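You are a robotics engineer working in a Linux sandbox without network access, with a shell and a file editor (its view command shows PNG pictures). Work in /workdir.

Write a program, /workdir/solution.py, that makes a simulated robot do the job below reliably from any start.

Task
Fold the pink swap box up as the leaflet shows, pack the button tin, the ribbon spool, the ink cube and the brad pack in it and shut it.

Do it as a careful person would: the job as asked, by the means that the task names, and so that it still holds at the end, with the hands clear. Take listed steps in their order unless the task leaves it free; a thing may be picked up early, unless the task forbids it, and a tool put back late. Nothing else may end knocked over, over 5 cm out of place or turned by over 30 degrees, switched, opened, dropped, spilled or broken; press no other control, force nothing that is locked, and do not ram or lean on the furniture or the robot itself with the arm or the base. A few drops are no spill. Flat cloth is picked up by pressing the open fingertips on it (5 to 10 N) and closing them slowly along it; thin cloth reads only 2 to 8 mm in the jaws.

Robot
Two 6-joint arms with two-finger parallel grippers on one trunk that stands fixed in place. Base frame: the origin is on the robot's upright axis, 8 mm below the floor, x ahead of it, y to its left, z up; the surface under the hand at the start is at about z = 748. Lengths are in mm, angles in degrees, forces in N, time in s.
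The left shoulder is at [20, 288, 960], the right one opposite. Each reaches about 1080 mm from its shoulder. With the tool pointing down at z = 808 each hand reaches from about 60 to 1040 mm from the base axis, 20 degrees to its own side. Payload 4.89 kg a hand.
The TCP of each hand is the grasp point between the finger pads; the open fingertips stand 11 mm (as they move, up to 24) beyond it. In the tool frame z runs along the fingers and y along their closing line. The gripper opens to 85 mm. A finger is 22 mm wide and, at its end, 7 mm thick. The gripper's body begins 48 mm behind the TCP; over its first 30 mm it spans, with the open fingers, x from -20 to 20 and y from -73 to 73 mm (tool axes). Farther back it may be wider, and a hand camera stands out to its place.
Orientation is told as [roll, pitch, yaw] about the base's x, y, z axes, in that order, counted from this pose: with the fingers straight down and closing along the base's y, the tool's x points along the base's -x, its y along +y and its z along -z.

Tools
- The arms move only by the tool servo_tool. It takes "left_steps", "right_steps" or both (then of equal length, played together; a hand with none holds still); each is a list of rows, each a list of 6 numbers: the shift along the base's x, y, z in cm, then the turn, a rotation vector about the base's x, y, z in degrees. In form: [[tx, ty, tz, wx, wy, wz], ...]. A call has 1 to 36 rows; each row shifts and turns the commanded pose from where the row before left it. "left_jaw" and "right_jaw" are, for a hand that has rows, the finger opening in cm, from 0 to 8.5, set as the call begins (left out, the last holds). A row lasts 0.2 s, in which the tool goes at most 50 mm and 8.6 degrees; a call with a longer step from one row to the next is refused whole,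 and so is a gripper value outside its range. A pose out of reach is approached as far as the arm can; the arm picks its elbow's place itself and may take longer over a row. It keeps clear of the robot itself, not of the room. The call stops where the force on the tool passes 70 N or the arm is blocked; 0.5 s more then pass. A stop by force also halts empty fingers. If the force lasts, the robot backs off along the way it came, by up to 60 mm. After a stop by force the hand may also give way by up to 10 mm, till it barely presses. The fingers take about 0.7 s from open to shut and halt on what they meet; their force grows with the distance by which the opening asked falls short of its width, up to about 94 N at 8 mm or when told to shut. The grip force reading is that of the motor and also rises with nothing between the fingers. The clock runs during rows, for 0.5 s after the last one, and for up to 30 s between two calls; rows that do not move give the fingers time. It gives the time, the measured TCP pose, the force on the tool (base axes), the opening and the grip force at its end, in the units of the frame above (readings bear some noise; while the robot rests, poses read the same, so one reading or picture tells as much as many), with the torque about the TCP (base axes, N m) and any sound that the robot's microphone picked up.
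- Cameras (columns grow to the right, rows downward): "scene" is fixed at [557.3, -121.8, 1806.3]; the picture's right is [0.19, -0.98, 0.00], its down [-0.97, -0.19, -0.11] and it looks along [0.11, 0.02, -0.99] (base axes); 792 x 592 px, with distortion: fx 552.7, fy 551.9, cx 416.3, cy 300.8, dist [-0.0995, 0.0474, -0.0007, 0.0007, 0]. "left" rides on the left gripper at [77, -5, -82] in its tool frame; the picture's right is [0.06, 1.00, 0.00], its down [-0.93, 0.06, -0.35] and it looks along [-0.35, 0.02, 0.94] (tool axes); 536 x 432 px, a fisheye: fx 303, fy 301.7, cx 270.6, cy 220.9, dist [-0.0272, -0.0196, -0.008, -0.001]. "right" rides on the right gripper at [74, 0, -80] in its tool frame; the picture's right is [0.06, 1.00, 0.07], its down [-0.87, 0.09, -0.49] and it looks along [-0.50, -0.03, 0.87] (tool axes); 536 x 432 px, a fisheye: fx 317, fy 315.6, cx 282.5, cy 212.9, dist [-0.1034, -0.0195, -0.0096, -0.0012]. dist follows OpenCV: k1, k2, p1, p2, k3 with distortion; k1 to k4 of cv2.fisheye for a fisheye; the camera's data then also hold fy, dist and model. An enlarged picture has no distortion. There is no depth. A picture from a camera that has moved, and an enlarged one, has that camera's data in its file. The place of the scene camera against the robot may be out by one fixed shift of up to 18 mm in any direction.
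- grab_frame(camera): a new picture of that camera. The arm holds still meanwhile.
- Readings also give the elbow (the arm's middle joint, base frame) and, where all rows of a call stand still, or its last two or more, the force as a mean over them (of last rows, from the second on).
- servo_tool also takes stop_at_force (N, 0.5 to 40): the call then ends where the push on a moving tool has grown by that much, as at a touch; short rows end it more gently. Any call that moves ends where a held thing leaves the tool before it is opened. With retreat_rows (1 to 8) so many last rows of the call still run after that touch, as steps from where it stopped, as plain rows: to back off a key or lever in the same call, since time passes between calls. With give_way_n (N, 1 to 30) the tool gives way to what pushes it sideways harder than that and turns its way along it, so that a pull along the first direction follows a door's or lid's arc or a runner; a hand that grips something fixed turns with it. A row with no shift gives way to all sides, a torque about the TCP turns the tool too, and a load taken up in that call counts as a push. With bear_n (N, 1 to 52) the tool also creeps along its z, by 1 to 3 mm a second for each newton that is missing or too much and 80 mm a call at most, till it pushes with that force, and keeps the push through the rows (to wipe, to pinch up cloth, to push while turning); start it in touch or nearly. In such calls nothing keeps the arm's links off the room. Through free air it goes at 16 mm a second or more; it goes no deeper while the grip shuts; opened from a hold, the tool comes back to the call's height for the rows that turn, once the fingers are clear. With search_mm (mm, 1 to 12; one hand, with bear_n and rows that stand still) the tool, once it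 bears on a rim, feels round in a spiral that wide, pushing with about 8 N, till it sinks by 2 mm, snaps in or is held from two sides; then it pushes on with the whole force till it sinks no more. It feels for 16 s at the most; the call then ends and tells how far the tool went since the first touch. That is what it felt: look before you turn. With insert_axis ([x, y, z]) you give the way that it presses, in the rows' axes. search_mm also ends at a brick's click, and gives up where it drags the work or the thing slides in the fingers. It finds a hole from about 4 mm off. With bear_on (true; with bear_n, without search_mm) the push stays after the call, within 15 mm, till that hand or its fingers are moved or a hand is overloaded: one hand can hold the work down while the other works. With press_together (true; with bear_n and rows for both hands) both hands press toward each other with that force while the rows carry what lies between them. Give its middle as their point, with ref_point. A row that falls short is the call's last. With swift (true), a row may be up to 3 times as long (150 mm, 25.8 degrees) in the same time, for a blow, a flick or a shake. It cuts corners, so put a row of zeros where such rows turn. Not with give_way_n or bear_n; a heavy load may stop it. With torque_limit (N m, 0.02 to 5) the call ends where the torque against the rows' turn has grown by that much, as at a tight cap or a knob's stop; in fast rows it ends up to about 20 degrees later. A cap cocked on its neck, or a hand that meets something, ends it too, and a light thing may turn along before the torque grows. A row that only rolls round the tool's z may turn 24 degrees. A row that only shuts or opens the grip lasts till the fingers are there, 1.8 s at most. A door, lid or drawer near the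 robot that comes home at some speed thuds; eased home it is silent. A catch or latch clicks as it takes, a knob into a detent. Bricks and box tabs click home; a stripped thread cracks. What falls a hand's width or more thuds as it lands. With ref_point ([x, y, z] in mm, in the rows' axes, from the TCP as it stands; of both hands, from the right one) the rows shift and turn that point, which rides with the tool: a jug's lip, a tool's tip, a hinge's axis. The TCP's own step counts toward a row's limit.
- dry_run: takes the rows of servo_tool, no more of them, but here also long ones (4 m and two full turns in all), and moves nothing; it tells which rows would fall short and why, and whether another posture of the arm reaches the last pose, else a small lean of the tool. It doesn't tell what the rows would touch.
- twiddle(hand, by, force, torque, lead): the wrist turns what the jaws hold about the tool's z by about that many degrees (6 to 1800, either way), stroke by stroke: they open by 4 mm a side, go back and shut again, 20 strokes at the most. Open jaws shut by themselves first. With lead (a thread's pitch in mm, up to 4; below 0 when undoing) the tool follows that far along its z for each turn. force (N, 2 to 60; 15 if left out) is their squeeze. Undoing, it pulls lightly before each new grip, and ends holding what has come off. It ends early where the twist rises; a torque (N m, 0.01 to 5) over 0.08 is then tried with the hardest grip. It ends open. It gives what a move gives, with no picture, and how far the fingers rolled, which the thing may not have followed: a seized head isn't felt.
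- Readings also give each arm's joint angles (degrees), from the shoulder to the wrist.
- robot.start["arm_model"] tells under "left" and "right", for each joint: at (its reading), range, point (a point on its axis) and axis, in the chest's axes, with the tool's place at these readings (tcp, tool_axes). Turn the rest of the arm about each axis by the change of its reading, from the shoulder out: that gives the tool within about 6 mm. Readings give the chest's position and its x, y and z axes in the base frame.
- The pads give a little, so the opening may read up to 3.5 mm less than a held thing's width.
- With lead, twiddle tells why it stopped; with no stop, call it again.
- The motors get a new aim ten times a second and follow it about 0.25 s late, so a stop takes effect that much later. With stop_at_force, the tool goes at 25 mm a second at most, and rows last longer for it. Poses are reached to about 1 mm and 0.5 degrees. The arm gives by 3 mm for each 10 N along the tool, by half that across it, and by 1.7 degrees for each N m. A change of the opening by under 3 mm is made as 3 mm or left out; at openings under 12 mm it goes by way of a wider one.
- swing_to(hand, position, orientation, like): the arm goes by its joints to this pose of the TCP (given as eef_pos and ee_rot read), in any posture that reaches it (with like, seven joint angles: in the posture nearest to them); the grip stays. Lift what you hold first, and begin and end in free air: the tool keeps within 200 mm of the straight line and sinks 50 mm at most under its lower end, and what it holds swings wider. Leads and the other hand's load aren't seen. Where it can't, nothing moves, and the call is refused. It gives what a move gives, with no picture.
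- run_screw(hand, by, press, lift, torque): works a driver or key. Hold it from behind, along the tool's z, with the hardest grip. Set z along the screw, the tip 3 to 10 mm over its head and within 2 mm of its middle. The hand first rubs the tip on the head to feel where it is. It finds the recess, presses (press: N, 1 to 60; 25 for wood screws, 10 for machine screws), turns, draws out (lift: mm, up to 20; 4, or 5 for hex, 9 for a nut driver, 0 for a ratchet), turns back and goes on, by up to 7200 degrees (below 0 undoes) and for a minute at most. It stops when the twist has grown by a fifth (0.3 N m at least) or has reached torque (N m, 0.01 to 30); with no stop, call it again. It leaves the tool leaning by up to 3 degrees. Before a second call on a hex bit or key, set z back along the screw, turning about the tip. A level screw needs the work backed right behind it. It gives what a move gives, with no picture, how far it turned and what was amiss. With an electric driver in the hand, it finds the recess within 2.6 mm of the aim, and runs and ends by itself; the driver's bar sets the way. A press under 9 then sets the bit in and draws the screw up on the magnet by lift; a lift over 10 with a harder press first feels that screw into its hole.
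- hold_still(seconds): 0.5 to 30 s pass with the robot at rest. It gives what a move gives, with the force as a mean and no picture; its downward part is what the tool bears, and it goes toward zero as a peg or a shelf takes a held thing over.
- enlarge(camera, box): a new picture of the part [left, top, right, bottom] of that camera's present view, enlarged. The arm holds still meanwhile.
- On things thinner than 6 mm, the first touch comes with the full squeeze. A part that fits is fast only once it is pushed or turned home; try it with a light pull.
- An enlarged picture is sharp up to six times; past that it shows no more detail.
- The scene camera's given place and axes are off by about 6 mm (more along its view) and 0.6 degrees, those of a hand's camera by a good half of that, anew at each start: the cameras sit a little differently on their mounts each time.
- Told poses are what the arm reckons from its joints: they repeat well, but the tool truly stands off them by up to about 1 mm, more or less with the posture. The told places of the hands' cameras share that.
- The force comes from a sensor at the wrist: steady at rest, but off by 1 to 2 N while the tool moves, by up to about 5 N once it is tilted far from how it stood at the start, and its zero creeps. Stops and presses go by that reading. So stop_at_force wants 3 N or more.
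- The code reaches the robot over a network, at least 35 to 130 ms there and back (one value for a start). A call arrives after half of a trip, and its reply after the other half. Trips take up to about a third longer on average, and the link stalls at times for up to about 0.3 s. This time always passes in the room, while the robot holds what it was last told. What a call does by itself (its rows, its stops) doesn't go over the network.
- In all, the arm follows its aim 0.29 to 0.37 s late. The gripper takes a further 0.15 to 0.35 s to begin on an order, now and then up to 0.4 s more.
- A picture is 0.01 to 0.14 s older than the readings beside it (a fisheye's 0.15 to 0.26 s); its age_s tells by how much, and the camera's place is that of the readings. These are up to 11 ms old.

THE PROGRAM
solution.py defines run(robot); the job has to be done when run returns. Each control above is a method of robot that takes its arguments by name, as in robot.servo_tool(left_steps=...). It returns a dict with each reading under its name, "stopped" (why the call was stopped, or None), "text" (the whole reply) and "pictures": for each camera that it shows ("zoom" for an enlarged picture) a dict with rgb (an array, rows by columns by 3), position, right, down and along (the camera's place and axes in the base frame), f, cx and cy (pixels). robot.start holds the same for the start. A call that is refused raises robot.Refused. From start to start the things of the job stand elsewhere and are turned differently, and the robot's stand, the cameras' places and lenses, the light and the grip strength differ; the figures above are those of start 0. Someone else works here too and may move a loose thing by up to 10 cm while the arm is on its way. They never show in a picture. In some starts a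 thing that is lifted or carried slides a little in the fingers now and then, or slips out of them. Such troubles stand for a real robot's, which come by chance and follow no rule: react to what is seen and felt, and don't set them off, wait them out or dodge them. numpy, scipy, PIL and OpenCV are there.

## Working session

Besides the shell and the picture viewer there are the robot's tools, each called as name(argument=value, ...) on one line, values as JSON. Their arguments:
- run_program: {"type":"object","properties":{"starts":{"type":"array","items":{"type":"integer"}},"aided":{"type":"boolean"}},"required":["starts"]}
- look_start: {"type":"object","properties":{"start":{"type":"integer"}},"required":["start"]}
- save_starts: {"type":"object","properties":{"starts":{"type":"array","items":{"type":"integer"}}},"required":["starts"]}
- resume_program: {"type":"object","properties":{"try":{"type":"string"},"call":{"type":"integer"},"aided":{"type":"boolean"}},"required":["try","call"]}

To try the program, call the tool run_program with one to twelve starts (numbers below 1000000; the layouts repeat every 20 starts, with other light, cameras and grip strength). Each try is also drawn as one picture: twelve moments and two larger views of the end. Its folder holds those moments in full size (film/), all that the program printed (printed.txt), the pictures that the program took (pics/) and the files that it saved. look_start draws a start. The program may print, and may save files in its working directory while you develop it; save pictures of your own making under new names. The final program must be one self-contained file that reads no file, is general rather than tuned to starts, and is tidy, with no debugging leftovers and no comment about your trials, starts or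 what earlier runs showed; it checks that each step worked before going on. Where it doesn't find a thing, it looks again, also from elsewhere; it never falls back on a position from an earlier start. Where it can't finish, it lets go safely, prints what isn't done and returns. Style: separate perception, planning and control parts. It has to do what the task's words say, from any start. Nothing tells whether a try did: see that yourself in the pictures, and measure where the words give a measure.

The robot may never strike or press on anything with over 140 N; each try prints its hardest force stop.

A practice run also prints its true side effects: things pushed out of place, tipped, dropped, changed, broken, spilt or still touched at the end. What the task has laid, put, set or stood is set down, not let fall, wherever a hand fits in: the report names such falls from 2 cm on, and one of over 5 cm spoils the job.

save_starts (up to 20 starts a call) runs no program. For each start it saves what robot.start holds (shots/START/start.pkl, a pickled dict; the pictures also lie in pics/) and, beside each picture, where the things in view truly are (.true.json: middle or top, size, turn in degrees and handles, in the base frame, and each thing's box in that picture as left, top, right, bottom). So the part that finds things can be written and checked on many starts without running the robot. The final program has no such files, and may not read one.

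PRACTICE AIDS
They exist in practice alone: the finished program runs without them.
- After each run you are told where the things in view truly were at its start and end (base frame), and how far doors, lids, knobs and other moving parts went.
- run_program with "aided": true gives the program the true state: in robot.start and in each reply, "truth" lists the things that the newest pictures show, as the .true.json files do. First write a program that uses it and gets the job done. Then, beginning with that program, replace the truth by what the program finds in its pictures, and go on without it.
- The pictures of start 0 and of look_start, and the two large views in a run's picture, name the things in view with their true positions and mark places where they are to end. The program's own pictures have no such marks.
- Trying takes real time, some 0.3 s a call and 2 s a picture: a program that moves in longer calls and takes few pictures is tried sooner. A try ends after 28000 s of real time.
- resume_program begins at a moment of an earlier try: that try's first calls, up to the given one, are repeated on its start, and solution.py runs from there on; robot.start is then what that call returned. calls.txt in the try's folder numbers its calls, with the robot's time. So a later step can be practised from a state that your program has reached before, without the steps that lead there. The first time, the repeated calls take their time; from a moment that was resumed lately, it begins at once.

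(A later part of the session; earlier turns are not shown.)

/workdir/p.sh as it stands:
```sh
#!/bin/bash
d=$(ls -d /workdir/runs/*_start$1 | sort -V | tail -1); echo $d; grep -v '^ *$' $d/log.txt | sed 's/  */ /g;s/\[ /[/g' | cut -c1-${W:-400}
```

run_program(starts=[300,301,302,303,305,306,307,309], aided=true)

```text
start 300: the program ran to its end; ended at 767 s after 423 calls; force stops 0; side effects: none; picture: runs/100_start300/film.png
truly, at the start (base frame, mm): pink swap box middle [647.0, 40.0, 749.0], turned -36.0 degrees; button tin middle [781.0, -318.0, 763.0], turned -160.0 degrees; pink swap box inside top [648.0, 41.0, 751.0], turned -36.0 degrees; ribbon spool middle [644.0, -390.0, 763.0], turned 150.0 degrees; ink cube middle [686.0, -269.0, 763.0], turned -159.0 degrees; brad pack middle [728.0, -400.0, 762.0], turned 73.0 degrees; pink swap box back wall middle [710.0, 126.0, 749.0], turned to -0.0 degrees (shut 90.0, open 0.0); pink swap box left side middle [553.0, 108.0, 749.0], turned to 0.0 degrees (shut 90.0, open 0.0); pink swap box left back ear middle [615.0, 194.0, 749.0], turned to 0.0 degrees (shut 90.0, open 0.0); pink swap box right side middle [742.0, -29.0, 749.0], turned to 0.0 degrees (shut 90.0, open 0.0); pink swap box front wall middle [585.0, -47.0, 749.0], turned to -0.0 degrees (shut 90.0, open 0.0); pink swap box right back ear middle [804.0, 58.0, 749.0], turned to 0.0 degrees (shut 90.0, open 0.0); pink swap box wall top middle [568.0, -70.0, 749.0], turned to -0.0 degrees (shut 90.0, open 0.0); pink swap box left front ear middle [490.0, 21.0, 749.0], turned to -0.0 degrees (shut 90.0, open 0.0); pink swap box lid middle [770.0, 209.0, 749.0], turned to 0.0 degrees (shut 90.0, open 0.0); pink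 swap box left lid wing middle [685.0, 273.0, 749.0], turned to 0.0 degrees (shut 90.0, open 0.0)
truly, at the end (base frame, mm): pink swap box middle [664.0, 38.0, 749.0], turned -37.0 degrees; button tin middle [623.0, 34.0, 761.0], turned -168.0 degrees; pink swap box inside top [665.0, 39.0, 751.0], turned -37.0 degrees; ribbon spool middle [658.0, 85.0, 760.0], turned 143.0 degrees; ink cube middle [670.0, -9.0, 761.0], turned -127.0 degrees; brad pack middle [711.0, 45.0, 759.0], turned 53.0 degrees; pink swap box wall top middle [616.0, -24.0, 799.0], turned to 91.2 degrees (shut 90.0, open 0.0); pink swap box left lid wing middle [598.0, 94.0, 776.0], turned to 91.6 degrees (shut 90.0, open 0.0); pink swap box left side middle [592.0, 93.0, 774.0], turned to 91.1 degrees (shut 90.0, open 0.0); pink swap box front wall middle [614.0, -27.0, 774.0], turned to 89.4 degrees (shut 90.0, open 0.0); pink swap box inner wall middle [618.0, -21.0, 774.0], turned to 87.9 degrees (shut 90.0, open 0.0); pink swap box lid flap middle [621.0, -18.0, 772.0], turned to 84.9 degrees (shut 90.0, open 0.0); pink swap box left front ear middle [567.0, 13.0, 774.0], turned to 89.6 degrees (shut 90.0, open 0.0); pink swap box left back ear middle [662.0, 139.0, 774.0], turned to 89.5 degrees (shut 90.0, open 0.0); pink swap box lid middle [668.0, 44.0, 796.0], turned to 94.8 degrees (shut 90.0, open 0.0); pink swap box back wall middle [714.0, 104.0, 774.0], turned to 87.6 degrees (shut 90.0, open 0.0)
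truly, parts that move: pink swap box back wall turns from 90 (shut) to 0 (open) degrees: -0 at the start, -0.2 to 90.5 on the way, 87.6 at the end; pink swap box left side turns from 90 (shut) to 0 (open) degrees: 0 at the start, 0 to 159.4 on the way, 91.1 at the end; pink swap box left back ear turns from 90 (shut) to 0 (open) degrees: 0 at the start, -73.8 to 152.3 on the way, 89.5 at the end; pink swap box right side turns from 90 (shut) to 0 (open) degrees: 0 at the start, 0 to 159.2 on the way, 91.4 at the end; pink swap box front wall turns from 90 (shut) to 0 (open) degrees: -0 at the start, -0 to 90.5 on the way, 89.4 at the end; pink swap box right back ear turns from 90 (shut) to 0 (open) degrees: 0 at the start, -72.9 to 153.5 on the way, 89.5 at the end; pink swap box wall top turns from 90 (shut) to 0 (open) degrees: -0 at the start, -0 to 98.8 on the way, 91.2 at the end; pink swap box left front ear turns from 90 (shut) to 0 (open) degrees: -0 at the start, -73.8 to 149.4 on the way, 89.6 at the end
The box is folded, packed and shut.

start 301: the program ran to its end; ended at 725 s after 412 calls; force stops 0; side effects: none; picture: runs/100_start301/film.png
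truly, at the start (base frame, mm): pink swap box middle [570.0, 82.0, 737.0], turned 7.0 degrees; button tin middle [551.0, -240.0, 751.0], turned -163.0 degrees; pink swap box inside top [570.0, 84.0, 738.0], turned 7.0 degrees; ribbon spool middle [431.0, -270.0, 751.0], turned -162.0 degrees; ink cube middle [487.0, -202.0, 751.0], turned -45.0 degrees; brad pack middle [519.0, -313.0, 751.0], turned 20.0 degrees; pink swap box front wall middle [583.0, -24.0, 737.0], turned to -0.0 degrees (shut 90.0, open 0.0); pink swap box right side middle [686.0, 97.0, 737.0], turned to 0.0 degrees (shut 90.0, open 0.0); pink swap box wall top middle [586.0, -52.0, 737.0], turned to -0.0 degrees (shut 90.0, open 0.0); pink swap box right front ear middle [699.0, -10.0, 737.0], turned to -0.0 degrees (shut 90.0, open 0.0); pink swap box back wall middle [557.0, 188.0, 737.0], turned to -0.0 degrees (shut 90.0, open 0.0); pink swap box inner wall middle [590.0, -79.0, 737.0], turned to -0.0 degrees (shut 90.0, open 0.0); pink swap box left side middle [454.0, 68.0, 737.0], turned to 0.0 degrees (shut 90.0, open 0.0); pink swap box left front ear middle [467.0, -38.0, 737.0], turned to -0.0 degrees (shut 90.0, open 0.0); pink swap box right back ear middle [673.0, 202.0, 737.0], turned to 0.0 degrees (shut 90.0, open 0.0); pink swap box left back ear middle [441.0, 174.0, 737.0], turned to 0.0 degrees (shut 90.0, open 0.0)
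truly, at the end (base frame, mm): pink swap box middle [578.0, 86.0, 737.0], turned -55.0 degrees; button tin middle [540.0, 93.0, 748.0], turned -158.0 degrees; pink swap box inside top [579.0, 87.0, 738.0], turned -55.0 degrees; ribbon spool middle [595.0, 133.0, 748.0], turned -157.0 degrees; ink cube middle [574.0, 40.0, 748.0], turned -55.0 degrees; brad pack middle [631.0, 78.0, 748.0], turned 34.0 degrees; pink swap box wall top middle [513.0, 41.0, 787.0], turned to 93.3 degrees (shut 90.0, open 0.0); pink swap box right front ear middle [548.0, -10.0, 762.0], turned to 89.6 degrees (shut 90.0, open 0.0); pink swap box left lid wing middle [532.0, 160.0, 764.0], turned to 90.2 degrees (shut 90.0, open 0.0); pink swap box left side middle [526.0, 161.0, 762.0], turned to 91.4 degrees (shut 90.0, open 0.0); pink swap box front wall middle [510.0, 39.0, 762.0], turned to 89.4 degrees (shut 90.0, open 0.0); pink swap box inner wall middle [516.0, 43.0, 762.0], turned to 85.9 degrees (shut 90.0, open 0.0); pink swap box lid flap middle [520.0, 46.0, 760.0], turned to 84.9 degrees (shut 90.0, open 0.0); pink swap box left front ear middle [478.0, 92.0, 761.0], turned to 89.6 degrees (shut 90.0, open 0.0); pink swap box lid middle [583.0, 90.0, 784.0], turned to 94.8 degrees (shut 90.0, open 0.0); pink swap box left back ear middle [607.0, 182.0, 761.0], turned to 89.5 degrees (shut 90.0, open 0.0)
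truly, parts that move: pink swap box front wall turns from 90 (shut) to 0 (open) degrees: -0 at the start, -0 to 90.5 on the way, 89.4 at the end; pink swap box right side turns from 90 (shut) to 0 (open) degrees: 0 at the start, 0 to 159.3 on the way, 90 at the end; pink swap box wall top turns from 90 (shut) to 0 (open) degrees: -0 at the start, -0 to 98.3 on the way, 93.3 at the end; pink swap box right front ear turns from 90 (shut) to 0 (open) degrees: -0 at the start, -73.3 to 148.6 on the way, 89.6 at the end; pink swap box back wall turns from 90 (shut) to 0 (open) degrees: -0 at the start, -0.4 to 89.2 on the way, 87.6 at the end; pink swap box inner wall turns from 90 (shut) to 0 (open) degrees: -0 at the start, -0 to 119.5 on the way, 85.9 at the end; pink swap box left side turns from 90 (shut) to 0 (open) degrees: 0 at the start, 0 to 159.3 on the way, 91.4 at the end; pink swap box left front ear turns from 90 (shut) to 0 (open) degrees: -0 at the start, -73.5 to 150.9 on the way, 89.6 at the end
The box is folded, packed and shut.

start 302: the program ran to its end; ended at 786 s after 431 calls; force stops 0; side effects: none; picture: runs/100_start302/film.png
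truly, at the start (base frame, mm): pink swap box middle [619.0, 73.0, 750.0], turned -22.0 degrees; button tin middle [644.0, -370.0, 765.0], turned 70.0 degrees; pink swap box inside top [620.0, 75.0, 752.0], turned -22.0 degrees; ribbon spool middle [596.0, -256.0, 764.0], turned -110.0 degrees; ink cube middle [679.0, -313.0, 765.0], turned 156.0 degrees; brad pack middle [579.0, -330.0, 764.0], turned -95.0 degrees; supplies board middle [641.0, -311.0, 752.0], turned 66.0 degrees; pink swap box left side middle [511.0, 117.0, 750.0], turned to 0.0 degrees (shut 90.0, open 0.0); pink swap box back wall middle [659.0, 172.0, 750.0], turned to -0.0 degrees (shut 90.0, open 0.0); pink swap box left back ear middle [551.0, 215.0, 750.0], turned to 0.0 degrees (shut 90.0, open 0.0); pink swap box front wall middle [579.0, -26.0, 750.0], turned to -0.0 degrees (shut 90.0, open 0.0); pink swap box left front ear middle [470.0, 18.0, 750.0], turned to -0.0 degrees (shut 90.0, open 0.0); pink swap box right side middle [727.0, 29.0, 750.0], turned to 0.0 degrees (shut 90.0, open 0.0); pink swap box wall top middle [568.0, -52.0, 750.0], turned to -0.0 degrees (shut 90.0, open 0.0); pink swap box right back ear middle [767.0, 127.0, 750.0], turned to 0.0 degrees (shut 90.0, open 0.0); pink swap box inner wall middle [557.0, -78.0, 750.0], turned to -0.0 degrees (shut 90.0, open 0.0)
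truly, at the end (base frame, mm): pink swap box middle [626.0, 73.0, 750.0], turned -38.0 degrees; button tin middle [585.0, 70.0, 762.0], turned 93.0 degrees; pink swap box inside top [627.0, 75.0, 752.0], turned -38.0 degrees; ribbon spool middle [624.0, 120.0, 761.0], turned -118.0 degrees; ink cube middle [633.0, 26.0, 762.0], turned 141.0 degrees; brad pack middle [675.0, 77.0, 760.0], turned -128.0 degrees; pink swap box wall top middle [578.0, 12.0, 800.0], turned to 90.0 degrees (shut 90.0, open 0.0); pink swap box left lid wing middle [561.0, 130.0, 778.0], turned to 90.8 degrees (shut 90.0, open 0.0); pink swap box left side middle [555.0, 130.0, 775.0], turned to 91.3 degrees (shut 90.0, open 0.0); pink swap box front wall middle [576.0, 9.0, 775.0], turned to 89.4 degrees (shut 90.0, open 0.0); pink swap box inner wall middle [580.0, 15.0, 776.0], turned to 89.2 degrees (shut 90.0, open 0.0); pink swap box lid flap middle [583.0, 18.0, 775.0], turned to 85.6 degrees (shut 90.0, open 0.0); pink swap box left back ear middle [626.0, 174.0, 775.0], turned to 89.5 degrees (shut 90.0, open 0.0); pink swap box left front ear middle [529.0, 50.0, 775.0], turned to 89.6 degrees (shut 90.0, open 0.0); pink swap box lid middle [631.0, 79.0, 798.0], turned to 94.2 degrees (shut 90.0, open 0.0); pink swap box back wall middle [678.0, 138.0, 775.0], turned to 87.6 degrees (shut 90.0, open 0.0)
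truly, parts that move: pink swap box left side turns from 90 (shut) to 0 (open) degrees: 0 at the start, 0 to 158.9 on the way, 91.3 at the end; pink swap box back wall turns from 90 (shut) to 0 (open) degrees: -0 at the start, -0.3 to 90.5 on the way, 87.6 at the end; pink swap box left back ear turns from 90 (shut) to 0 (open) degrees: 0 at the start, -72.1 to 153.7 on the way, 89.5 at the end; pink swap box front wall turns from 90 (shut) to 0 (open) degrees: -0 at the start, -0 to 90.5 on the way, 89.4 at the end; pink swap box left front ear turns from 90 (shut) to 0 (open) degrees: -0 at the start, -72.1 to 154.1 on the way, 89.6 at the end; pink swap box right side turns from 90 (shut) to 0 (open) degrees: 0 at the start, 0 to 158.7 on the way, 89.9 at the end; pink swap box wall top turns from 90 (shut) to 0 (open) degrees: -0 at the start, -0 to 97.8 on the way, 90 at the end; pink swap box right back ear turns from 90 (shut) to 0 (open) degrees: 0 at the start, -71.6 to 151 on the way, 89.5 at the end
The box is folded, packed and shut.

start 303: the program ran to its end; ended at 859 s after 534 calls; force stops 5, the hardest at 91 N; side effects: none; picture: runs/100_start303/film.png
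truly, at the start (base frame, mm): pink swap box middle [583.0, 54.0, 750.0], turned -56.0 degrees; button tin middle [498.0, -277.0, 764.0], turned -164.0 degrees; pink swap box inside top [585.0, 55.0, 752.0], turned -56.0 degrees; ribbon spool middle [620.0, -291.0, 764.0], turned 59.0 degrees; ink cube middle [562.0, -307.0, 765.0], turned 2.0 degrees; brad pack middle [530.0, -212.0, 764.0], turned -130.0 degrees; pink swap box front wall middle [494.0, -5.0, 750.0], turned to -0.0 degrees (shut 90.0, open 0.0); pink swap box wall top middle [471.0, -21.0, 750.0], turned to -0.0 degrees (shut 90.0, open 0.0); pink swap box right side middle [648.0, -43.0, 750.0], turned to 0.0 degrees (shut 90.0, open 0.0); pink swap box right front ear middle [558.0, -103.0, 750.0], turned to -0.0 degrees (shut 90.0, open 0.0); pink swap box inner wall middle [448.0, -36.0, 750.0], turned to -0.0 degrees (shut 90.0, open 0.0); pink swap box left side middle [519.0, 151.0, 750.0], turned to 0.0 degrees (shut 90.0, open 0.0); pink swap box back wall middle [672.0, 113.0, 750.0], turned to -0.0 degrees (shut 90.0, open 0.0); pink swap box left front ear middle [429.0, 92.0, 750.0], turned to -0.0 degrees (shut 90.0, open 0.0); supplies board middle [556.0, -278.0, 752.0], turned -37.0 degrees; pink swap box right back ear middle [736.0, 16.0, 750.0], turned to 0.0 degrees (shut 90.0, open 0.0)
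truly, at the end (base frame, mm): pink swap box middle [536.0, -1.0, 750.0], turned -59.0 degrees; button tin middle [499.0, 9.0, 761.0], turned -162.0 degrees; pink swap box inside top [538.0, 0.0, 752.0], turned -59.0 degrees; ribbon spool middle [555.0, 44.0, 761.0], turned 62.0 degrees; ink cube middle [531.0, -49.0, 762.0], turned 32.0 degrees; brad pack middle [586.0, -14.0, 761.0], turned -148.0 degrees; pink swap box lid flap middle [478.0, -37.0, 820.0], turned to 89.4 degrees (shut 90.0, open 0.0); pink swap box left lid wing middle [493.0, 75.0, 802.0], turned to 89.3 degrees (shut 90.0, open 0.0); pink swap box wall top middle [469.0, -42.0, 800.0], turned to 94.5 degrees (shut 90.0, open 0.0); pink swap box right front ear middle [502.0, -95.0, 775.0], turned to 89.6 degrees (shut 90.0, open 0.0); pink swap box left side middle [489.0, 77.0, 775.0], turned to 90.2 degrees (shut 90.0, open 0.0); pink swap box front wall middle [467.0, -44.0, 775.0], turned to 89.4 degrees (shut 90.0, open 0.0); pink swap box inner wall middle [473.0, -40.0, 775.0], turned to 84.7 degrees (shut 90.0, open 0.0); pink swap box right lid wing middle [584.0, -74.0, 802.0], turned to 89.4 degrees (shut 90.0, open 0.0); pink swap box lid middle [546.0, 5.0, 820.0], turned to 79.0 degrees (shut 90.0, open 0.0); pink swap box left back ear middle [570.0, 94.0, 775.0], turned to 89.4 degrees (shut 90.0, open 0.0)
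truly, parts that move: pink swap box front wall turns from 90 (shut) to 0 (open) degrees: -0 at the start, -0 to 90.5 on the way, 89.4 at the end; pink swap box wall top turns from 90 (shut) to 0 (open) degrees: -0 at the start, -0 to 98.2 on the way, 94.5 at the end; pink swap box right side turns from 90 (shut) to 0 (open) degrees: 0 at the start, 0 to 159.2 on the way, 90 at the end; pink swap box right front ear turns from 90 (shut) to 0 (open) degrees: -0 at the start, -73.1 to 147.8 on the way, 89.6 at the end; pink swap box inner wall turns from 90 (shut) to 0 (open) degrees: -0 at the start, -0 to 107.9 on the way, 84.7 at the end; pink swap box left side turns from 90 (shut) to 0 (open) degrees: 0 at the start, 0 to 159.8 on the way, 90.2 at the end; pink swap box back wall turns from 90 (shut) to 0 (open) degrees: -0 at the start, -0.1 to 90.5 on the way, 86 at the end; pink swap box left front ear turns from 90 (shut) to 0 (open) degrees: -0 at the start, -75.1 to 148.3 on the way, 89.6 at the end
Stopped: stopped in row 5 (left hand): the force on the tool passed its limit at 80 N (the readings are from after the stop); the commanded pose is now the measured one. Not done: shut the box.

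start 305: the program ran to its end; ended at 868 s after 503 calls; force stops 0; side effects: none; picture: runs/100_start305/film.png
truly, at the start (base frame, mm): pink swap box middle [506.0, -50.0, 750.0], turned -35.0 degrees; button tin middle [501.0, -291.0, 765.0], turned -13.0 degrees; pink swap box inside top [507.0, -49.0, 752.0], turned -35.0 degrees; ribbon spool middle [617.0, -351.0, 764.0], turned 139.0 degrees; ink cube middle [584.0, -260.0, 764.0], turned -81.0 degrees; brad pack middle [546.0, -365.0, 763.0], turned 142.0 degrees; supplies board middle [570.0, -330.0, 752.0], turned 109.0 degrees; pink swap box back wall middle [566.0, 38.0, 750.0], turned to -0.0 degrees (shut 90.0, open 0.0); pink swap box right back ear middle [662.0, -29.0, 750.0], turned to 0.0 degrees (shut 90.0, open 0.0); pink swap box lid middle [624.0, 121.0, 750.0], turned to 0.0 degrees (shut 90.0, open 0.0); pink swap box left back ear middle [470.0, 104.0, 750.0], turned to 0.0 degrees (shut 90.0, open 0.0); pink swap box right side middle [602.0, -117.0, 750.0], turned to 0.0 degrees (shut 90.0, open 0.0); pink swap box left side middle [410.0, 16.0, 750.0], turned to 0.0 degrees (shut 90.0, open 0.0); pink swap box right front ear middle [540.0, -205.0, 750.0], turned to -0.0 degrees (shut 90.0, open 0.0); pink swap box right lid wing middle [713.0, 63.0, 750.0], turned to 0.0 degrees (shut 90.0, open 0.0); pink swap box inner wall middle [413.0, -184.0, 750.0], turned to -0.0 degrees (shut 90.0, open 0.0)
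truly, at the end (base frame, mm): pink swap box middle [528.0, -30.0, 750.0], turned -20.0 degrees; button tin middle [491.0, -47.0, 762.0], turned -4.0 degrees; pink swap box inside top [529.0, -29.0, 752.0], turned -20.0 degrees; ribbon spool middle [511.0, 18.0, 761.0], turned 149.0 degrees; ink cube middle [551.0, -68.0, 761.0], turned -110.0 degrees; brad pack middle [574.0, -3.0, 760.0], turned 70.0 degrees; pink swap box left lid wing middle [430.0, 11.0, 811.0], turned to -9.6 degrees (shut 90.0, open 0.0); pink swap box wall top middle [501.0, -104.0, 800.0], turned to 91.6 degrees (shut 90.0, open 0.0); pink swap box lid flap middle [504.0, -96.0, 793.0], turned to 90.8 degrees (shut 90.0, open 0.0); pink swap box left back ear middle [495.0, 66.0, 776.0], turned to 89.4 degrees (shut 90.0, open 0.0); pink swap box left front ear middle [442.0, -82.0, 776.0], turned to 89.6 degrees (shut 90.0, open 0.0); pink swap box front wall middle [500.0, -107.0, 775.0], turned to 89.4 degrees (shut 90.0, open 0.0); pink swap box inner wall middle [502.0, -100.0, 776.0], turned to 87.6 degrees (shut 90.0, open 0.0); pink swap box left side middle [442.0, 2.0, 775.0], turned to 89.2 degrees (shut 90.0, open 0.0); pink swap box lid middle [531.0, -23.0, 807.0], turned to 87.5 degrees (shut 90.0, open 0.0); pink swap box back wall middle [557.0, 48.0, 775.0], turned to 87.4 degrees (shut 90.0, open 0.0)
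truly, parts that move: pink swap box back wall turns from 90 (shut) to 0 (open) degrees: -0 at the start, -0.5 to 90.5 on the way, 87.4 at the end; pink swap box right back ear turns from 90 (shut) to 0 (open) degrees: 0 at the start, -72.6 to 149.1 on the way, 89.5 at the end; pink swap box lid turns from 90 (shut) to 0 (open) degrees: 0 at the start, 0 to 92.6 on the way, 87.5 at the end; pink swap box left back ear turns from 90 (shut) to 0 (open) degrees: 0 at the start, -72.9 to 150.3 on the way, 89.4 at the end; pink swap box right side turns from 90 (shut) to 0 (open) degrees: 0 at the start, 0 to 159.1 on the way, 91.1 at the end; pink swap box left side turns from 90 (shut) to 0 (open) degrees: 0 at the start, 0 to 159.2 on the way, 89.2 at the end; pink swap box right front ear turns from 90 (shut) to 0 (open) degrees: -0 at the start, -72.6 to 153.1 on the way, 89.6 at the end; pink swap box right lid wing turns from 90 (shut) to 0 (open) degrees: 0 at the start, 0 to 152.1 on the way, 88.5 at the end
Stopped: it did not come out right. Not done: shut the box.

start 306: the program ran to its end; ended at 903 s after 561 calls; force stops 0; side effects: none; picture: runs/100_start306/film.png
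truly, at the start (base frame, mm): pink swap box middle [611.0, -58.0, 740.0], turned -109.0 degrees; button tin middle [693.0, -408.0, 753.0], turned -71.0 degrees; pink swap box inside top [612.0, -59.0, 741.0], turned -109.0 degrees; ribbon spool middle [616.0, -286.0, 753.0], turned 48.0 degrees; ink cube middle [629.0, -364.0, 754.0], turned 37.0 degrees; brad pack middle [698.0, -310.0, 752.0], turned -52.0 degrees; pink swap box front wall middle [510.0, -23.0, 740.0], turned to -0.0 degrees (shut 90.0, open 0.0); pink swap box wall top middle [483.0, -14.0, 740.0], turned to -0.0 degrees (shut 90.0, open 0.0); pink swap box left front ear middle [547.0, 87.0, 740.0], turned to -0.0 degrees (shut 90.0, open 0.0); pink swap box left side middle [649.0, 52.0, 740.0], turned to 0.0 degrees (shut 90.0, open 0.0); pink swap box inner wall middle [457.0, -5.0, 740.0], turned to -0.0 degrees (shut 90.0, open 0.0); pink swap box right front ear middle [471.0, -133.0, 740.0], turned to -0.0 degrees (shut 90.0, open 0.0); pink swap box right side middle [573.0, -168.0, 740.0], turned to 0.0 degrees (shut 90.0, open 0.0); pink swap box back wall middle [712.0, -93.0, 740.0], turned to -0.0 degrees (shut 90.0, open 0.0); supplies board middle [661.0, -344.0, 741.0], turned -104.0 degrees; pink swap box left back ear middle [749.0, 17.0, 740.0], turned to 0.0 degrees (shut 90.0, open 0.0)
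truly, at the end (base frame, mm): pink swap box middle [555.0, -12.0, 740.0], turned -48.0 degrees; button tin middle [516.0, -8.0, 750.0], turned -58.0 degrees; pink swap box inside top [556.0, -11.0, 741.0], turned -48.0 degrees; ribbon spool middle [561.0, 35.0, 751.0], turned 54.0 degrees; ink cube middle [556.0, -58.0, 751.0], turned 42.0 degrees; brad pack middle [605.0, -14.0, 750.0], turned -138.0 degrees; pink swap box wall top middle [496.0, -64.0, 790.0], turned to 91.6 degrees (shut 90.0, open 0.0); pink swap box left lid wing middle [498.0, 55.0, 777.0], turned to 88.1 degrees (shut 90.0, open 0.0); pink swap box lid flap middle [503.0, -59.0, 781.0], turned to 90.5 degrees (shut 90.0, open 0.0); pink swap box left side middle [494.0, 56.0, 765.0], turned to 90.4 degrees (shut 90.0, open 0.0); pink swap box right front ear middle [538.0, -111.0, 765.0], turned to 89.6 degrees (shut 90.0, open 0.0); pink swap box front wall middle [494.0, -67.0, 765.0], turned to 89.4 degrees (shut 90.0, open 0.0); pink swap box inner wall middle [499.0, -62.0, 765.0], turned to 87.6 degrees (shut 90.0, open 0.0); pink swap box left back ear middle [571.0, 88.0, 764.0], turned to 89.5 degrees (shut 90.0, open 0.0); pink swap box lid middle [560.0, -7.0, 796.0], turned to 88.0 degrees (shut 90.0, open 0.0); pink swap box right lid wing middle [629.0, -88.0, 799.0], turned to -10.4 degrees (shut 90.0, open 0.0)
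truly, parts that move: pink swap box front wall turns from 90 (shut) to 0 (open) degrees: -0 at the start, -0 to 90.5 on the way, 89.4 at the end; pink swap box wall top turns from 90 (shut) to 0 (open) degrees: -0 at the start, -0 to 97.6 on the way, 91.6 at the end; pink swap box left front ear turns from 90 (shut) to 0 (open) degrees: -0 at the start, -73.3 to 148.7 on the way, 89.6 at the end; pink swap box left side turns from 90 (shut) to 0 (open) degrees: 0 at the start, 0 to 159.3 on the way, 90.4 at the end; pink swap box inner wall turns from 90 (shut) to 0 (open) degrees: -0 at the start, -0 to 114.5 on the way, 87.6 at the end; pink swap box right front ear turns from 90 (shut) to 0 (open) degrees: -0 at the start, -75.6 to 150.8 on the way, 89.6 at the end; pink swap box right side turns from 90 (shut) to 0 (open) degrees: 0 at the start, 0 to 160 on the way, 89.1 at the end; pink swap box back wall turns from 90 (shut) to 0 (open) degrees: -0 at the start, -0.1 to 90.5 on the way, 87.4 at the end
Stopped: it did not come out right. Not done: shut the box.

start 307: the program ran to its end; ended at 725 s after 418 calls; force stops 0; side effects: none; picture: runs/100_start307/film.png
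truly, at the start (base frame, mm): pink swap box middle [679.0, -21.0, 731.0], turned -33.0 degrees; button tin middle [634.0, -370.0, 745.0], turned -161.0 degrees; pink swap box inside top [680.0, -19.0, 733.0], turned -33.0 degrees; ribbon spool middle [752.0, -381.0, 745.0], turned -21.0 degrees; ink cube middle [744.0, -321.0, 745.0], turned -60.0 degrees; brad pack middle [690.0, -459.0, 745.0], turned -147.0 degrees; supplies board middle [716.0, -378.0, 733.0], turned 118.0 degrees; pink swap box left side middle [582.0, 43.0, 731.0], turned to 0.0 degrees (shut 90.0, open 0.0); pink swap box left front ear middle [523.0, -47.0, 731.0], turned to -0.0 degrees (shut 90.0, open 0.0); pink swap box left back ear middle [640.0, 132.0, 731.0], turned to 0.0 degrees (shut 90.0, open 0.0); pink swap box front wall middle [621.0, -110.0, 731.0], turned to -0.0 degrees (shut 90.0, open 0.0); pink swap box back wall middle [738.0, 69.0, 731.0], turned to -0.0 degrees (shut 90.0, open 0.0); pink swap box right front ear middle [718.0, -174.0, 731.0], turned to -0.0 degrees (shut 90.0, open 0.0); pink swap box wall top middle [605.0, -134.0, 731.0], turned to -0.0 degrees (shut 90.0, open 0.0); pink swap box inner wall middle [590.0, -157.0, 731.0], turned to -0.0 degrees (shut 90.0, open 0.0); pink swap box left lid wing middle [707.0, 215.0, 731.0], turned to 0.0 degrees (shut 90.0, open 0.0)
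truly, at the end (base frame, mm): pink swap box middle [691.0, -31.0, 731.0], turned -22.0 degrees; button tin middle [655.0, -43.0, 742.0], turned -154.0 degrees; pink swap box inside top [691.0, -30.0, 733.0], turned -22.0 degrees; ribbon spool middle [677.0, 19.0, 742.0], turned -42.0 degrees; ink cube middle [712.0, -71.0, 743.0], turned -22.0 degrees; brad pack middle [737.0, -11.0, 742.0], turned -111.0 degrees; pink swap box wall top middle [662.0, -104.0, 782.0], turned to 89.1 degrees (shut 90.0, open 0.0); pink swap box left front ear middle [604.0, -81.0, 757.0], turned to 89.6 degrees (shut 90.0, open 0.0); pink swap box left back ear middle [661.0, 65.0, 756.0], turned to 89.5 degrees (shut 90.0, open 0.0); pink swap box left lid wing middle [612.0, 5.0, 759.0], turned to 89.9 degrees (shut 90.0, open 0.0); pink swap box front wall middle [660.0, -107.0, 757.0], turned to 89.4 degrees (shut 90.0, open 0.0); pink swap box left side middle [606.0, 3.0, 757.0], turned to 90.0 degrees (shut 90.0, open 0.0); pink swap box inner wall middle [663.0, -101.0, 757.0], turned to 90.1 degrees (shut 90.0, open 0.0); pink swap box lid flap middle [665.0, -96.0, 755.0], turned to 85.2 degrees (shut 90.0, open 0.0); pink swap box lid middle [693.0, -25.0, 779.0], turned to 94.5 degrees (shut 90.0, open 0.0); pink swap box back wall middle [722.0, 45.0, 757.0], turned to 87.6 degrees (shut 90.0, open 0.0)
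truly, parts that move: pink swap box left side turns from 90 (shut) to 0 (open) degrees: 0 at the start, 0 to 159.8 on the way, 90 at the end; pink swap box left front ear turns from 90 (shut) to 0 (open) degrees: -0 at the start, -75.1 to 146.2 on the way, 89.6 at the end; pink swap box left back ear turns from 90 (shut) to 0 (open) degrees: 0 at the start, -75 to 154.5 on the way, 89.5 at the end; pink swap box front wall turns from 90 (shut) to 0 (open) degrees: -0 at the start, -0 to 90.5 on the way, 89.4 at the end; pink swap box back wall turns from 90 (shut) to 0 (open) degrees: -0 at the start, -0.3 to 90.5 on the way, 87.6 at the end; pink swap box right front ear turns from 90 (shut) to 0 (open) degrees: -0 at the start, -72.4 to 147.2 on the way, 89.6 at the end; pink swap box wall top turns from 90 (shut) to 0 (open) degrees: -0 at the start, -0 to 98.4 on the way, 89.1 at the end; pink swap box inner wall turns from 90 (shut) to 0 (open) degrees: -0 at the start, -0 to 119.1 on the way, 90.1 at the end
The box is folded, packed and shut.

start 309: the program ran to its end; ended at 840 s after 472 calls; force stops 0; side effects: none; picture: runs/100_start309/film.png
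truly, at the start (base frame, mm): pink swap box middle [544.0, 93.0, 747.0], turned -70.0 degrees; button tin middle [441.0, -205.0, 761.0], turned 14.0 degrees; pink swap box inside top [545.0, 94.0, 748.0], turned -70.0 degrees; ribbon spool middle [474.0, -332.0, 761.0], turned 78.0 degrees; ink cube middle [434.0, -261.0, 761.0], turned -11.0 degrees; brad pack middle [524.0, -224.0, 760.0], turned -120.0 degrees; pink swap box back wall middle [644.0, 129.0, 747.0], turned to -0.0 degrees (shut 90.0, open 0.0); pink swap box right back ear middle [683.0, 19.0, 747.0], turned to 0.0 degrees (shut 90.0, open 0.0); pink swap box right side middle [583.0, -17.0, 747.0], turned to 0.0 degrees (shut 90.0, open 0.0); pink swap box left back ear middle [605.0, 238.0, 747.0], turned to 0.0 degrees (shut 90.0, open 0.0); pink swap box left side middle [505.0, 203.0, 747.0], turned to 0.0 degrees (shut 90.0, open 0.0); pink swap box lid middle [740.0, 163.0, 747.0], turned to 0.0 degrees (shut 90.0, open 0.0); supplies board middle [471.0, -258.0, 748.0], turned -120.0 degrees; pink swap box front wall middle [443.0, 57.0, 747.0], turned to -0.0 degrees (shut 90.0, open 0.0); pink swap box right lid wing middle [779.0, 64.0, 747.0], turned to 0.0 degrees (shut 90.0, open 0.0); pink swap box left lid wing middle [707.0, 264.0, 747.0], turned to 0.0 degrees (shut 90.0, open 0.0)
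truly, at the end (base frame, mm): pink swap box middle [502.0, 33.0, 747.0], turned -24.0 degrees; button tin middle [464.0, 19.0, 758.0], turned 21.0 degrees; pink swap box inside top [503.0, 35.0, 748.0], turned -24.0 degrees; ribbon spool middle [487.0, 78.0, 758.0], turned 84.0 degrees; ink cube middle [523.0, -4.0, 758.0], turned -23.0 degrees; brad pack middle [548.0, 52.0, 757.0], turned -114.0 degrees; pink swap box wall top middle [470.0, -39.0, 796.0], turned to 93.9 degrees (shut 90.0, open 0.0); pink swap box left back ear middle [476.0, 130.0, 771.0], turned to 89.5 degrees (shut 90.0, open 0.0); pink swap box front wall middle [469.0, -42.0, 772.0], turned to 89.5 degrees (shut 90.0, open 0.0); pink swap box inner wall middle [472.0, -35.0, 772.0], turned to 85.2 degrees (shut 90.0, open 0.0); pink swap box left front ear middle [414.0, -13.0, 771.0], turned to 89.6 degrees (shut 90.0, open 0.0); pink swap box left lid wing middle [424.0, 73.0, 774.0], turned to 88.7 degrees (shut 90.0, open 0.0); pink swap box lid flap middle [473.0, -31.0, 770.0], turned to 84.9 degrees (shut 90.0, open 0.0); pink swap box left side middle [419.0, 70.0, 772.0], turned to 91.0 degrees (shut 90.0, open 0.0); pink swap box lid middle [505.0, 40.0, 793.0], turned to 94.8 degrees (shut 90.0, open 0.0); pink swap box back wall middle [535.0, 109.0, 772.0], turned to 87.6 degrees (shut 90.0, open 0.0)
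truly, parts that move: pink swap box back wall turns from 90 (shut) to 0 (open) degrees: -0 at the start, -0.1 to 90.5 on the way, 87.6 at the end; pink swap box right back ear turns from 90 (shut) to 0 (open) degrees: 0 at the start, -70.8 to 152.3 on the way, 89.5 at the end; pink swap box right side turns from 90 (shut) to 0 (open) degrees: 0 at the start, 0 to 158.5 on the way, 90.1 at the end; pink swap box left back ear turns from 90 (shut) to 0 (open) degrees: 0 at the start, -76.1 to 151.8 on the way, 89.5 at the end; pink swap box left side turns from 90 (shut) to 0 (open) degrees: 0 at the start, 0 to 160.1 on the way, 91 at the end; pink swap box lid turns from 90 (shut) to 0 (open) degrees: 0 at the start, 0 to 94.8 on the way, 94.8 at the end; pink swap box front wall turns from 90 (shut) to 0 (open) degrees: -0 at the start, -0 to 90.5 on the way, 89.5 at the end; pink swap box right lid wing turns from 90 (shut) to 0 (open) degrees: 0 at the start, 0 to 148.8 on the way, 88 at the end
The box is folded, packed and shut.
```

```bash
cd /workdir && cp dev/solution_097.py solution.py; for s in 300 301 302 303 305 306 307 309; do f=runs/100_start$s/log.txt; echo "== $s $(sed -n '/^# shape_lid/,/^# pack/p' $f | grep -o '[lr]w=[-0-9]*\(([-+0-9]*)\)\?\| L[0-9]* \|dwell' | tr '\n' ' ')"; done; W=900 ./p.sh 303 | sed -n '/^# shut/,$p' | cut -c1-700; W=900 ./p.sh 305 | sed -n '/^# shut/,$p' | cut -c1-700 | head -12
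```

```text
== 300 dwell  L17  dwell lw=158  L18  lw=91 dwell rw=5  L19  rw=5 dwell rw=155  L20  rw=92  L21  rw=90 dwell  L22  lw=93 
== 301 dwell  L20  dwell lw=155  L21  lw=92 rw=-2 dwell rw=155  L22  lw=89 rw=85(-5)  L23  lw=91 rw=91 dwell  L24  
== 302 dwell  L17  dwell lw=156  L18  lw=90 dwell rw=153  L19  lw=94 rw=92  L20  lw=91 rw=89 dwell  L21  
== 303 dwell  L19  lw=-1 dwell lw=155  L20  lw=93 dwell rw=156  L21  lw=91 rw=91  L22  dwell  L23  lw=91 
== 305 dwell  L24  lw=-5(-5) rw=1 dwell lw=6  L25  lw=126(+121) rw=-2 dwell rw=152 lw=6  L26  lw=88(+82) rw=88  L27  lw=94(+88) dwell  L28  lw=7 
== 306 dwell  L22  lw=2 dwell lw=153  L23  lw=87 dwell  L24  lw=91 rw=90(+89)  L25  rw=90(+89) dwell rw=1  L26  lw=89 rw=1 
== 307 dwell  L17  dwell lw=155  L18  lw=96(+6) dwell rw=156  L19  lw=92 rw=89  L20  lw=90 rw=93 dwell  L21  rw=90 
== 309 dwell  L24  dwell lw=152  L25  lw=86 rw=-1 dwell  L26  lw=89 rw=0 dwell rw=149  L27  rw=87  L28  dwell rw=87  L29  
# shut t=750 c445 
 L32 0.89 
 gl 2.0 0.66 stage 35 l:near+raise [0 2 2] t0 l=52 f=70 l:dive [0 1 -1] t0 bw=43 l=28 lbe=88 rbe=90 l:stand+spread to 28+spread to 57+spread to 85+swing [0 2 -1] t0 bw=90 l=58 f=66 lbe=90 rbe=90 r:near+bend [0 -8 5] t0 bw=86 l=67 f=108 lbe=89 rbe=90 r:away [0 -2 1] t0 bw=86 l=79 f=90 lbe=89 rbe=89 l:down [-1 -1 2] t0 bw=86 l=79 f=89 lbe=89 rbe=89 BLOCKED stopped in row 5 (left hand): the force on the tool changed by as much as was asked; the commanded pose now lies on the row's line, as far along as the tool got
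 L33 0.82 bw=84 l=81 f=63(-27)
# shut 1 t=796 c474 
 L34 0.82 f=63(-27)
 STOP@480 stopped in row 5 (left hand): the force on the tool passed its limit at 80 N (the readings are from after the stop); the commanded pose is now the measured one []
 press l 6N BLOCKED stopped in row 5 (left hand): the force on the tool passed its limit at 80 N (the readings are from after the stop); the commanded pose is now the measured one
 L35 moved [-5. -6. 0.] 0.86 wt=90(-4) iw=90(+5) f=63(-27)
# shut 2 t=810 c486 
 L36 0.83 wt=90(-4) iw=90(+5) f=63(-27)
 STOP@492 stopped in row 5 (left hand): the force on the tool passed its limit at 84 N (the readings are from after the stop); the commanded pose is now the measured one []
 press l 6N BLOCKED stopped in row 5 (left hand): the force on the tool passed its limit at 84 N (the readings are from after the stop); the commanded pose is now the measured one
 L37 moved [-5. -6. 0.] 0.84 wt=90(-4) iw=90(+5) f=63(-27)
# shut 3 t=823 c498 
 L38 0.84 wt=90(-4) iw=90(+5) f=63(-27)
 STOP@504 stopped in row 5 (right hand): the force on the tool passed its limit at 88 N (the readings are from after the stop); the commanded pose is now the measured one []
 press r 7N BLOCKED stopped in row 5 (right hand): the force on the tool passed its limit at 88 N (the readings are from after the stop); the commanded pose is now the measured one
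 L39 moved [-5. 4. -1.] 0.86 wt=90(-4) iw=90(+5) f=63(-27)
# shut 4 t=835 c510 
 L40 0.85 wt=90(-4) iw=90(+5) f=63(-27)
 STOP@516 stopped in row 4 (right hand): the force on the tool passed its limit at 91 N (the readings are from after the stop); the commanded pose is now the measured one []
 press r 4N BLOCKED stopped in row 4 (right hand): the force on the tool passed its limit at 91 N (the readings are from after the stop); the commanded pose is now the measured one
 L41 moved [-5. 4. -1.] 0.88 wt=90(-4) iw=90(+5) f=63(-27)
# shut 5 t=846 c522 
 L42 0.87 wt=90(-4) iw=90(+5) f=63(-27)
 STOP@528 stopped in row 5 (left hand): the force on the tool passed its limit at 80 N (the readings are from after the stop); the commanded pose is now the measured one []
 press l 6N BLOCKED stopped in row 5 (left hand): the force on the tool passed its limit at 80 N (the readings are from after the stop); the commanded pose is now the measured one
 L43 moved [-5. -5. 0.] 0.82 wt=90(-4) iw=90(+5) f=63(-27)
real 985.601060628891
# shut t=740 c413 
 L37 0.90 wt=90(-4) iw=90(+5)
 gl 0.6 0.86 stage 35 l:near+raise [1 2 6] t0 l=50 f=68 l:dive [0 0 3] t0 bw=44 l=26 lbe=88 rbe=88 l:stand+spread to 28+spread to 57+spread to 85+swing [0 1 5] t0 bw=90 l=60 f=67 lbe=90 rbe=90 r:near+bend [-3 -8 2] t0 bw=86 l=66 f=109 lbe=89 rbe=89 r:away [-2 -2 0] t0 bw=87 l=80 f=93 lbe=89 rbe=90 l:down [-1 2 7] t0 bw=87 l=91 f=88 lbe=89 rbe=90 r:press [-3 -6 16] t0 bw=88 l=92 f=87 lbe=89 rbe=90 l:leave [-1 0 0] t0 l=93 f=87 r:leave [-2 -2 0] t0 bw=87 l=87 f=91 lbe=89 rbe=90 dwell 1N 2N f=91 bw=87 l=87
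 L38 0.80 bw=86 l=87 f=66(-25) lw=7(+16)
# shut 1 t=790 c442 
 L39 0.79 f=66(-25) lw=7(+16)
 press r 28N dwell 1N 1N f=91 lw=-9
 L40 0.81 f=66(-25) lw=7(+16)
# shut 2 t=806 c455 
 L41 0.81 f=66(-25) lw=7(+16)
 press r 20N dwell 1N 0N f=91 lw=-9
 L42 0.69 l=97(+9) f=66(-25) lw=7(+17)
```

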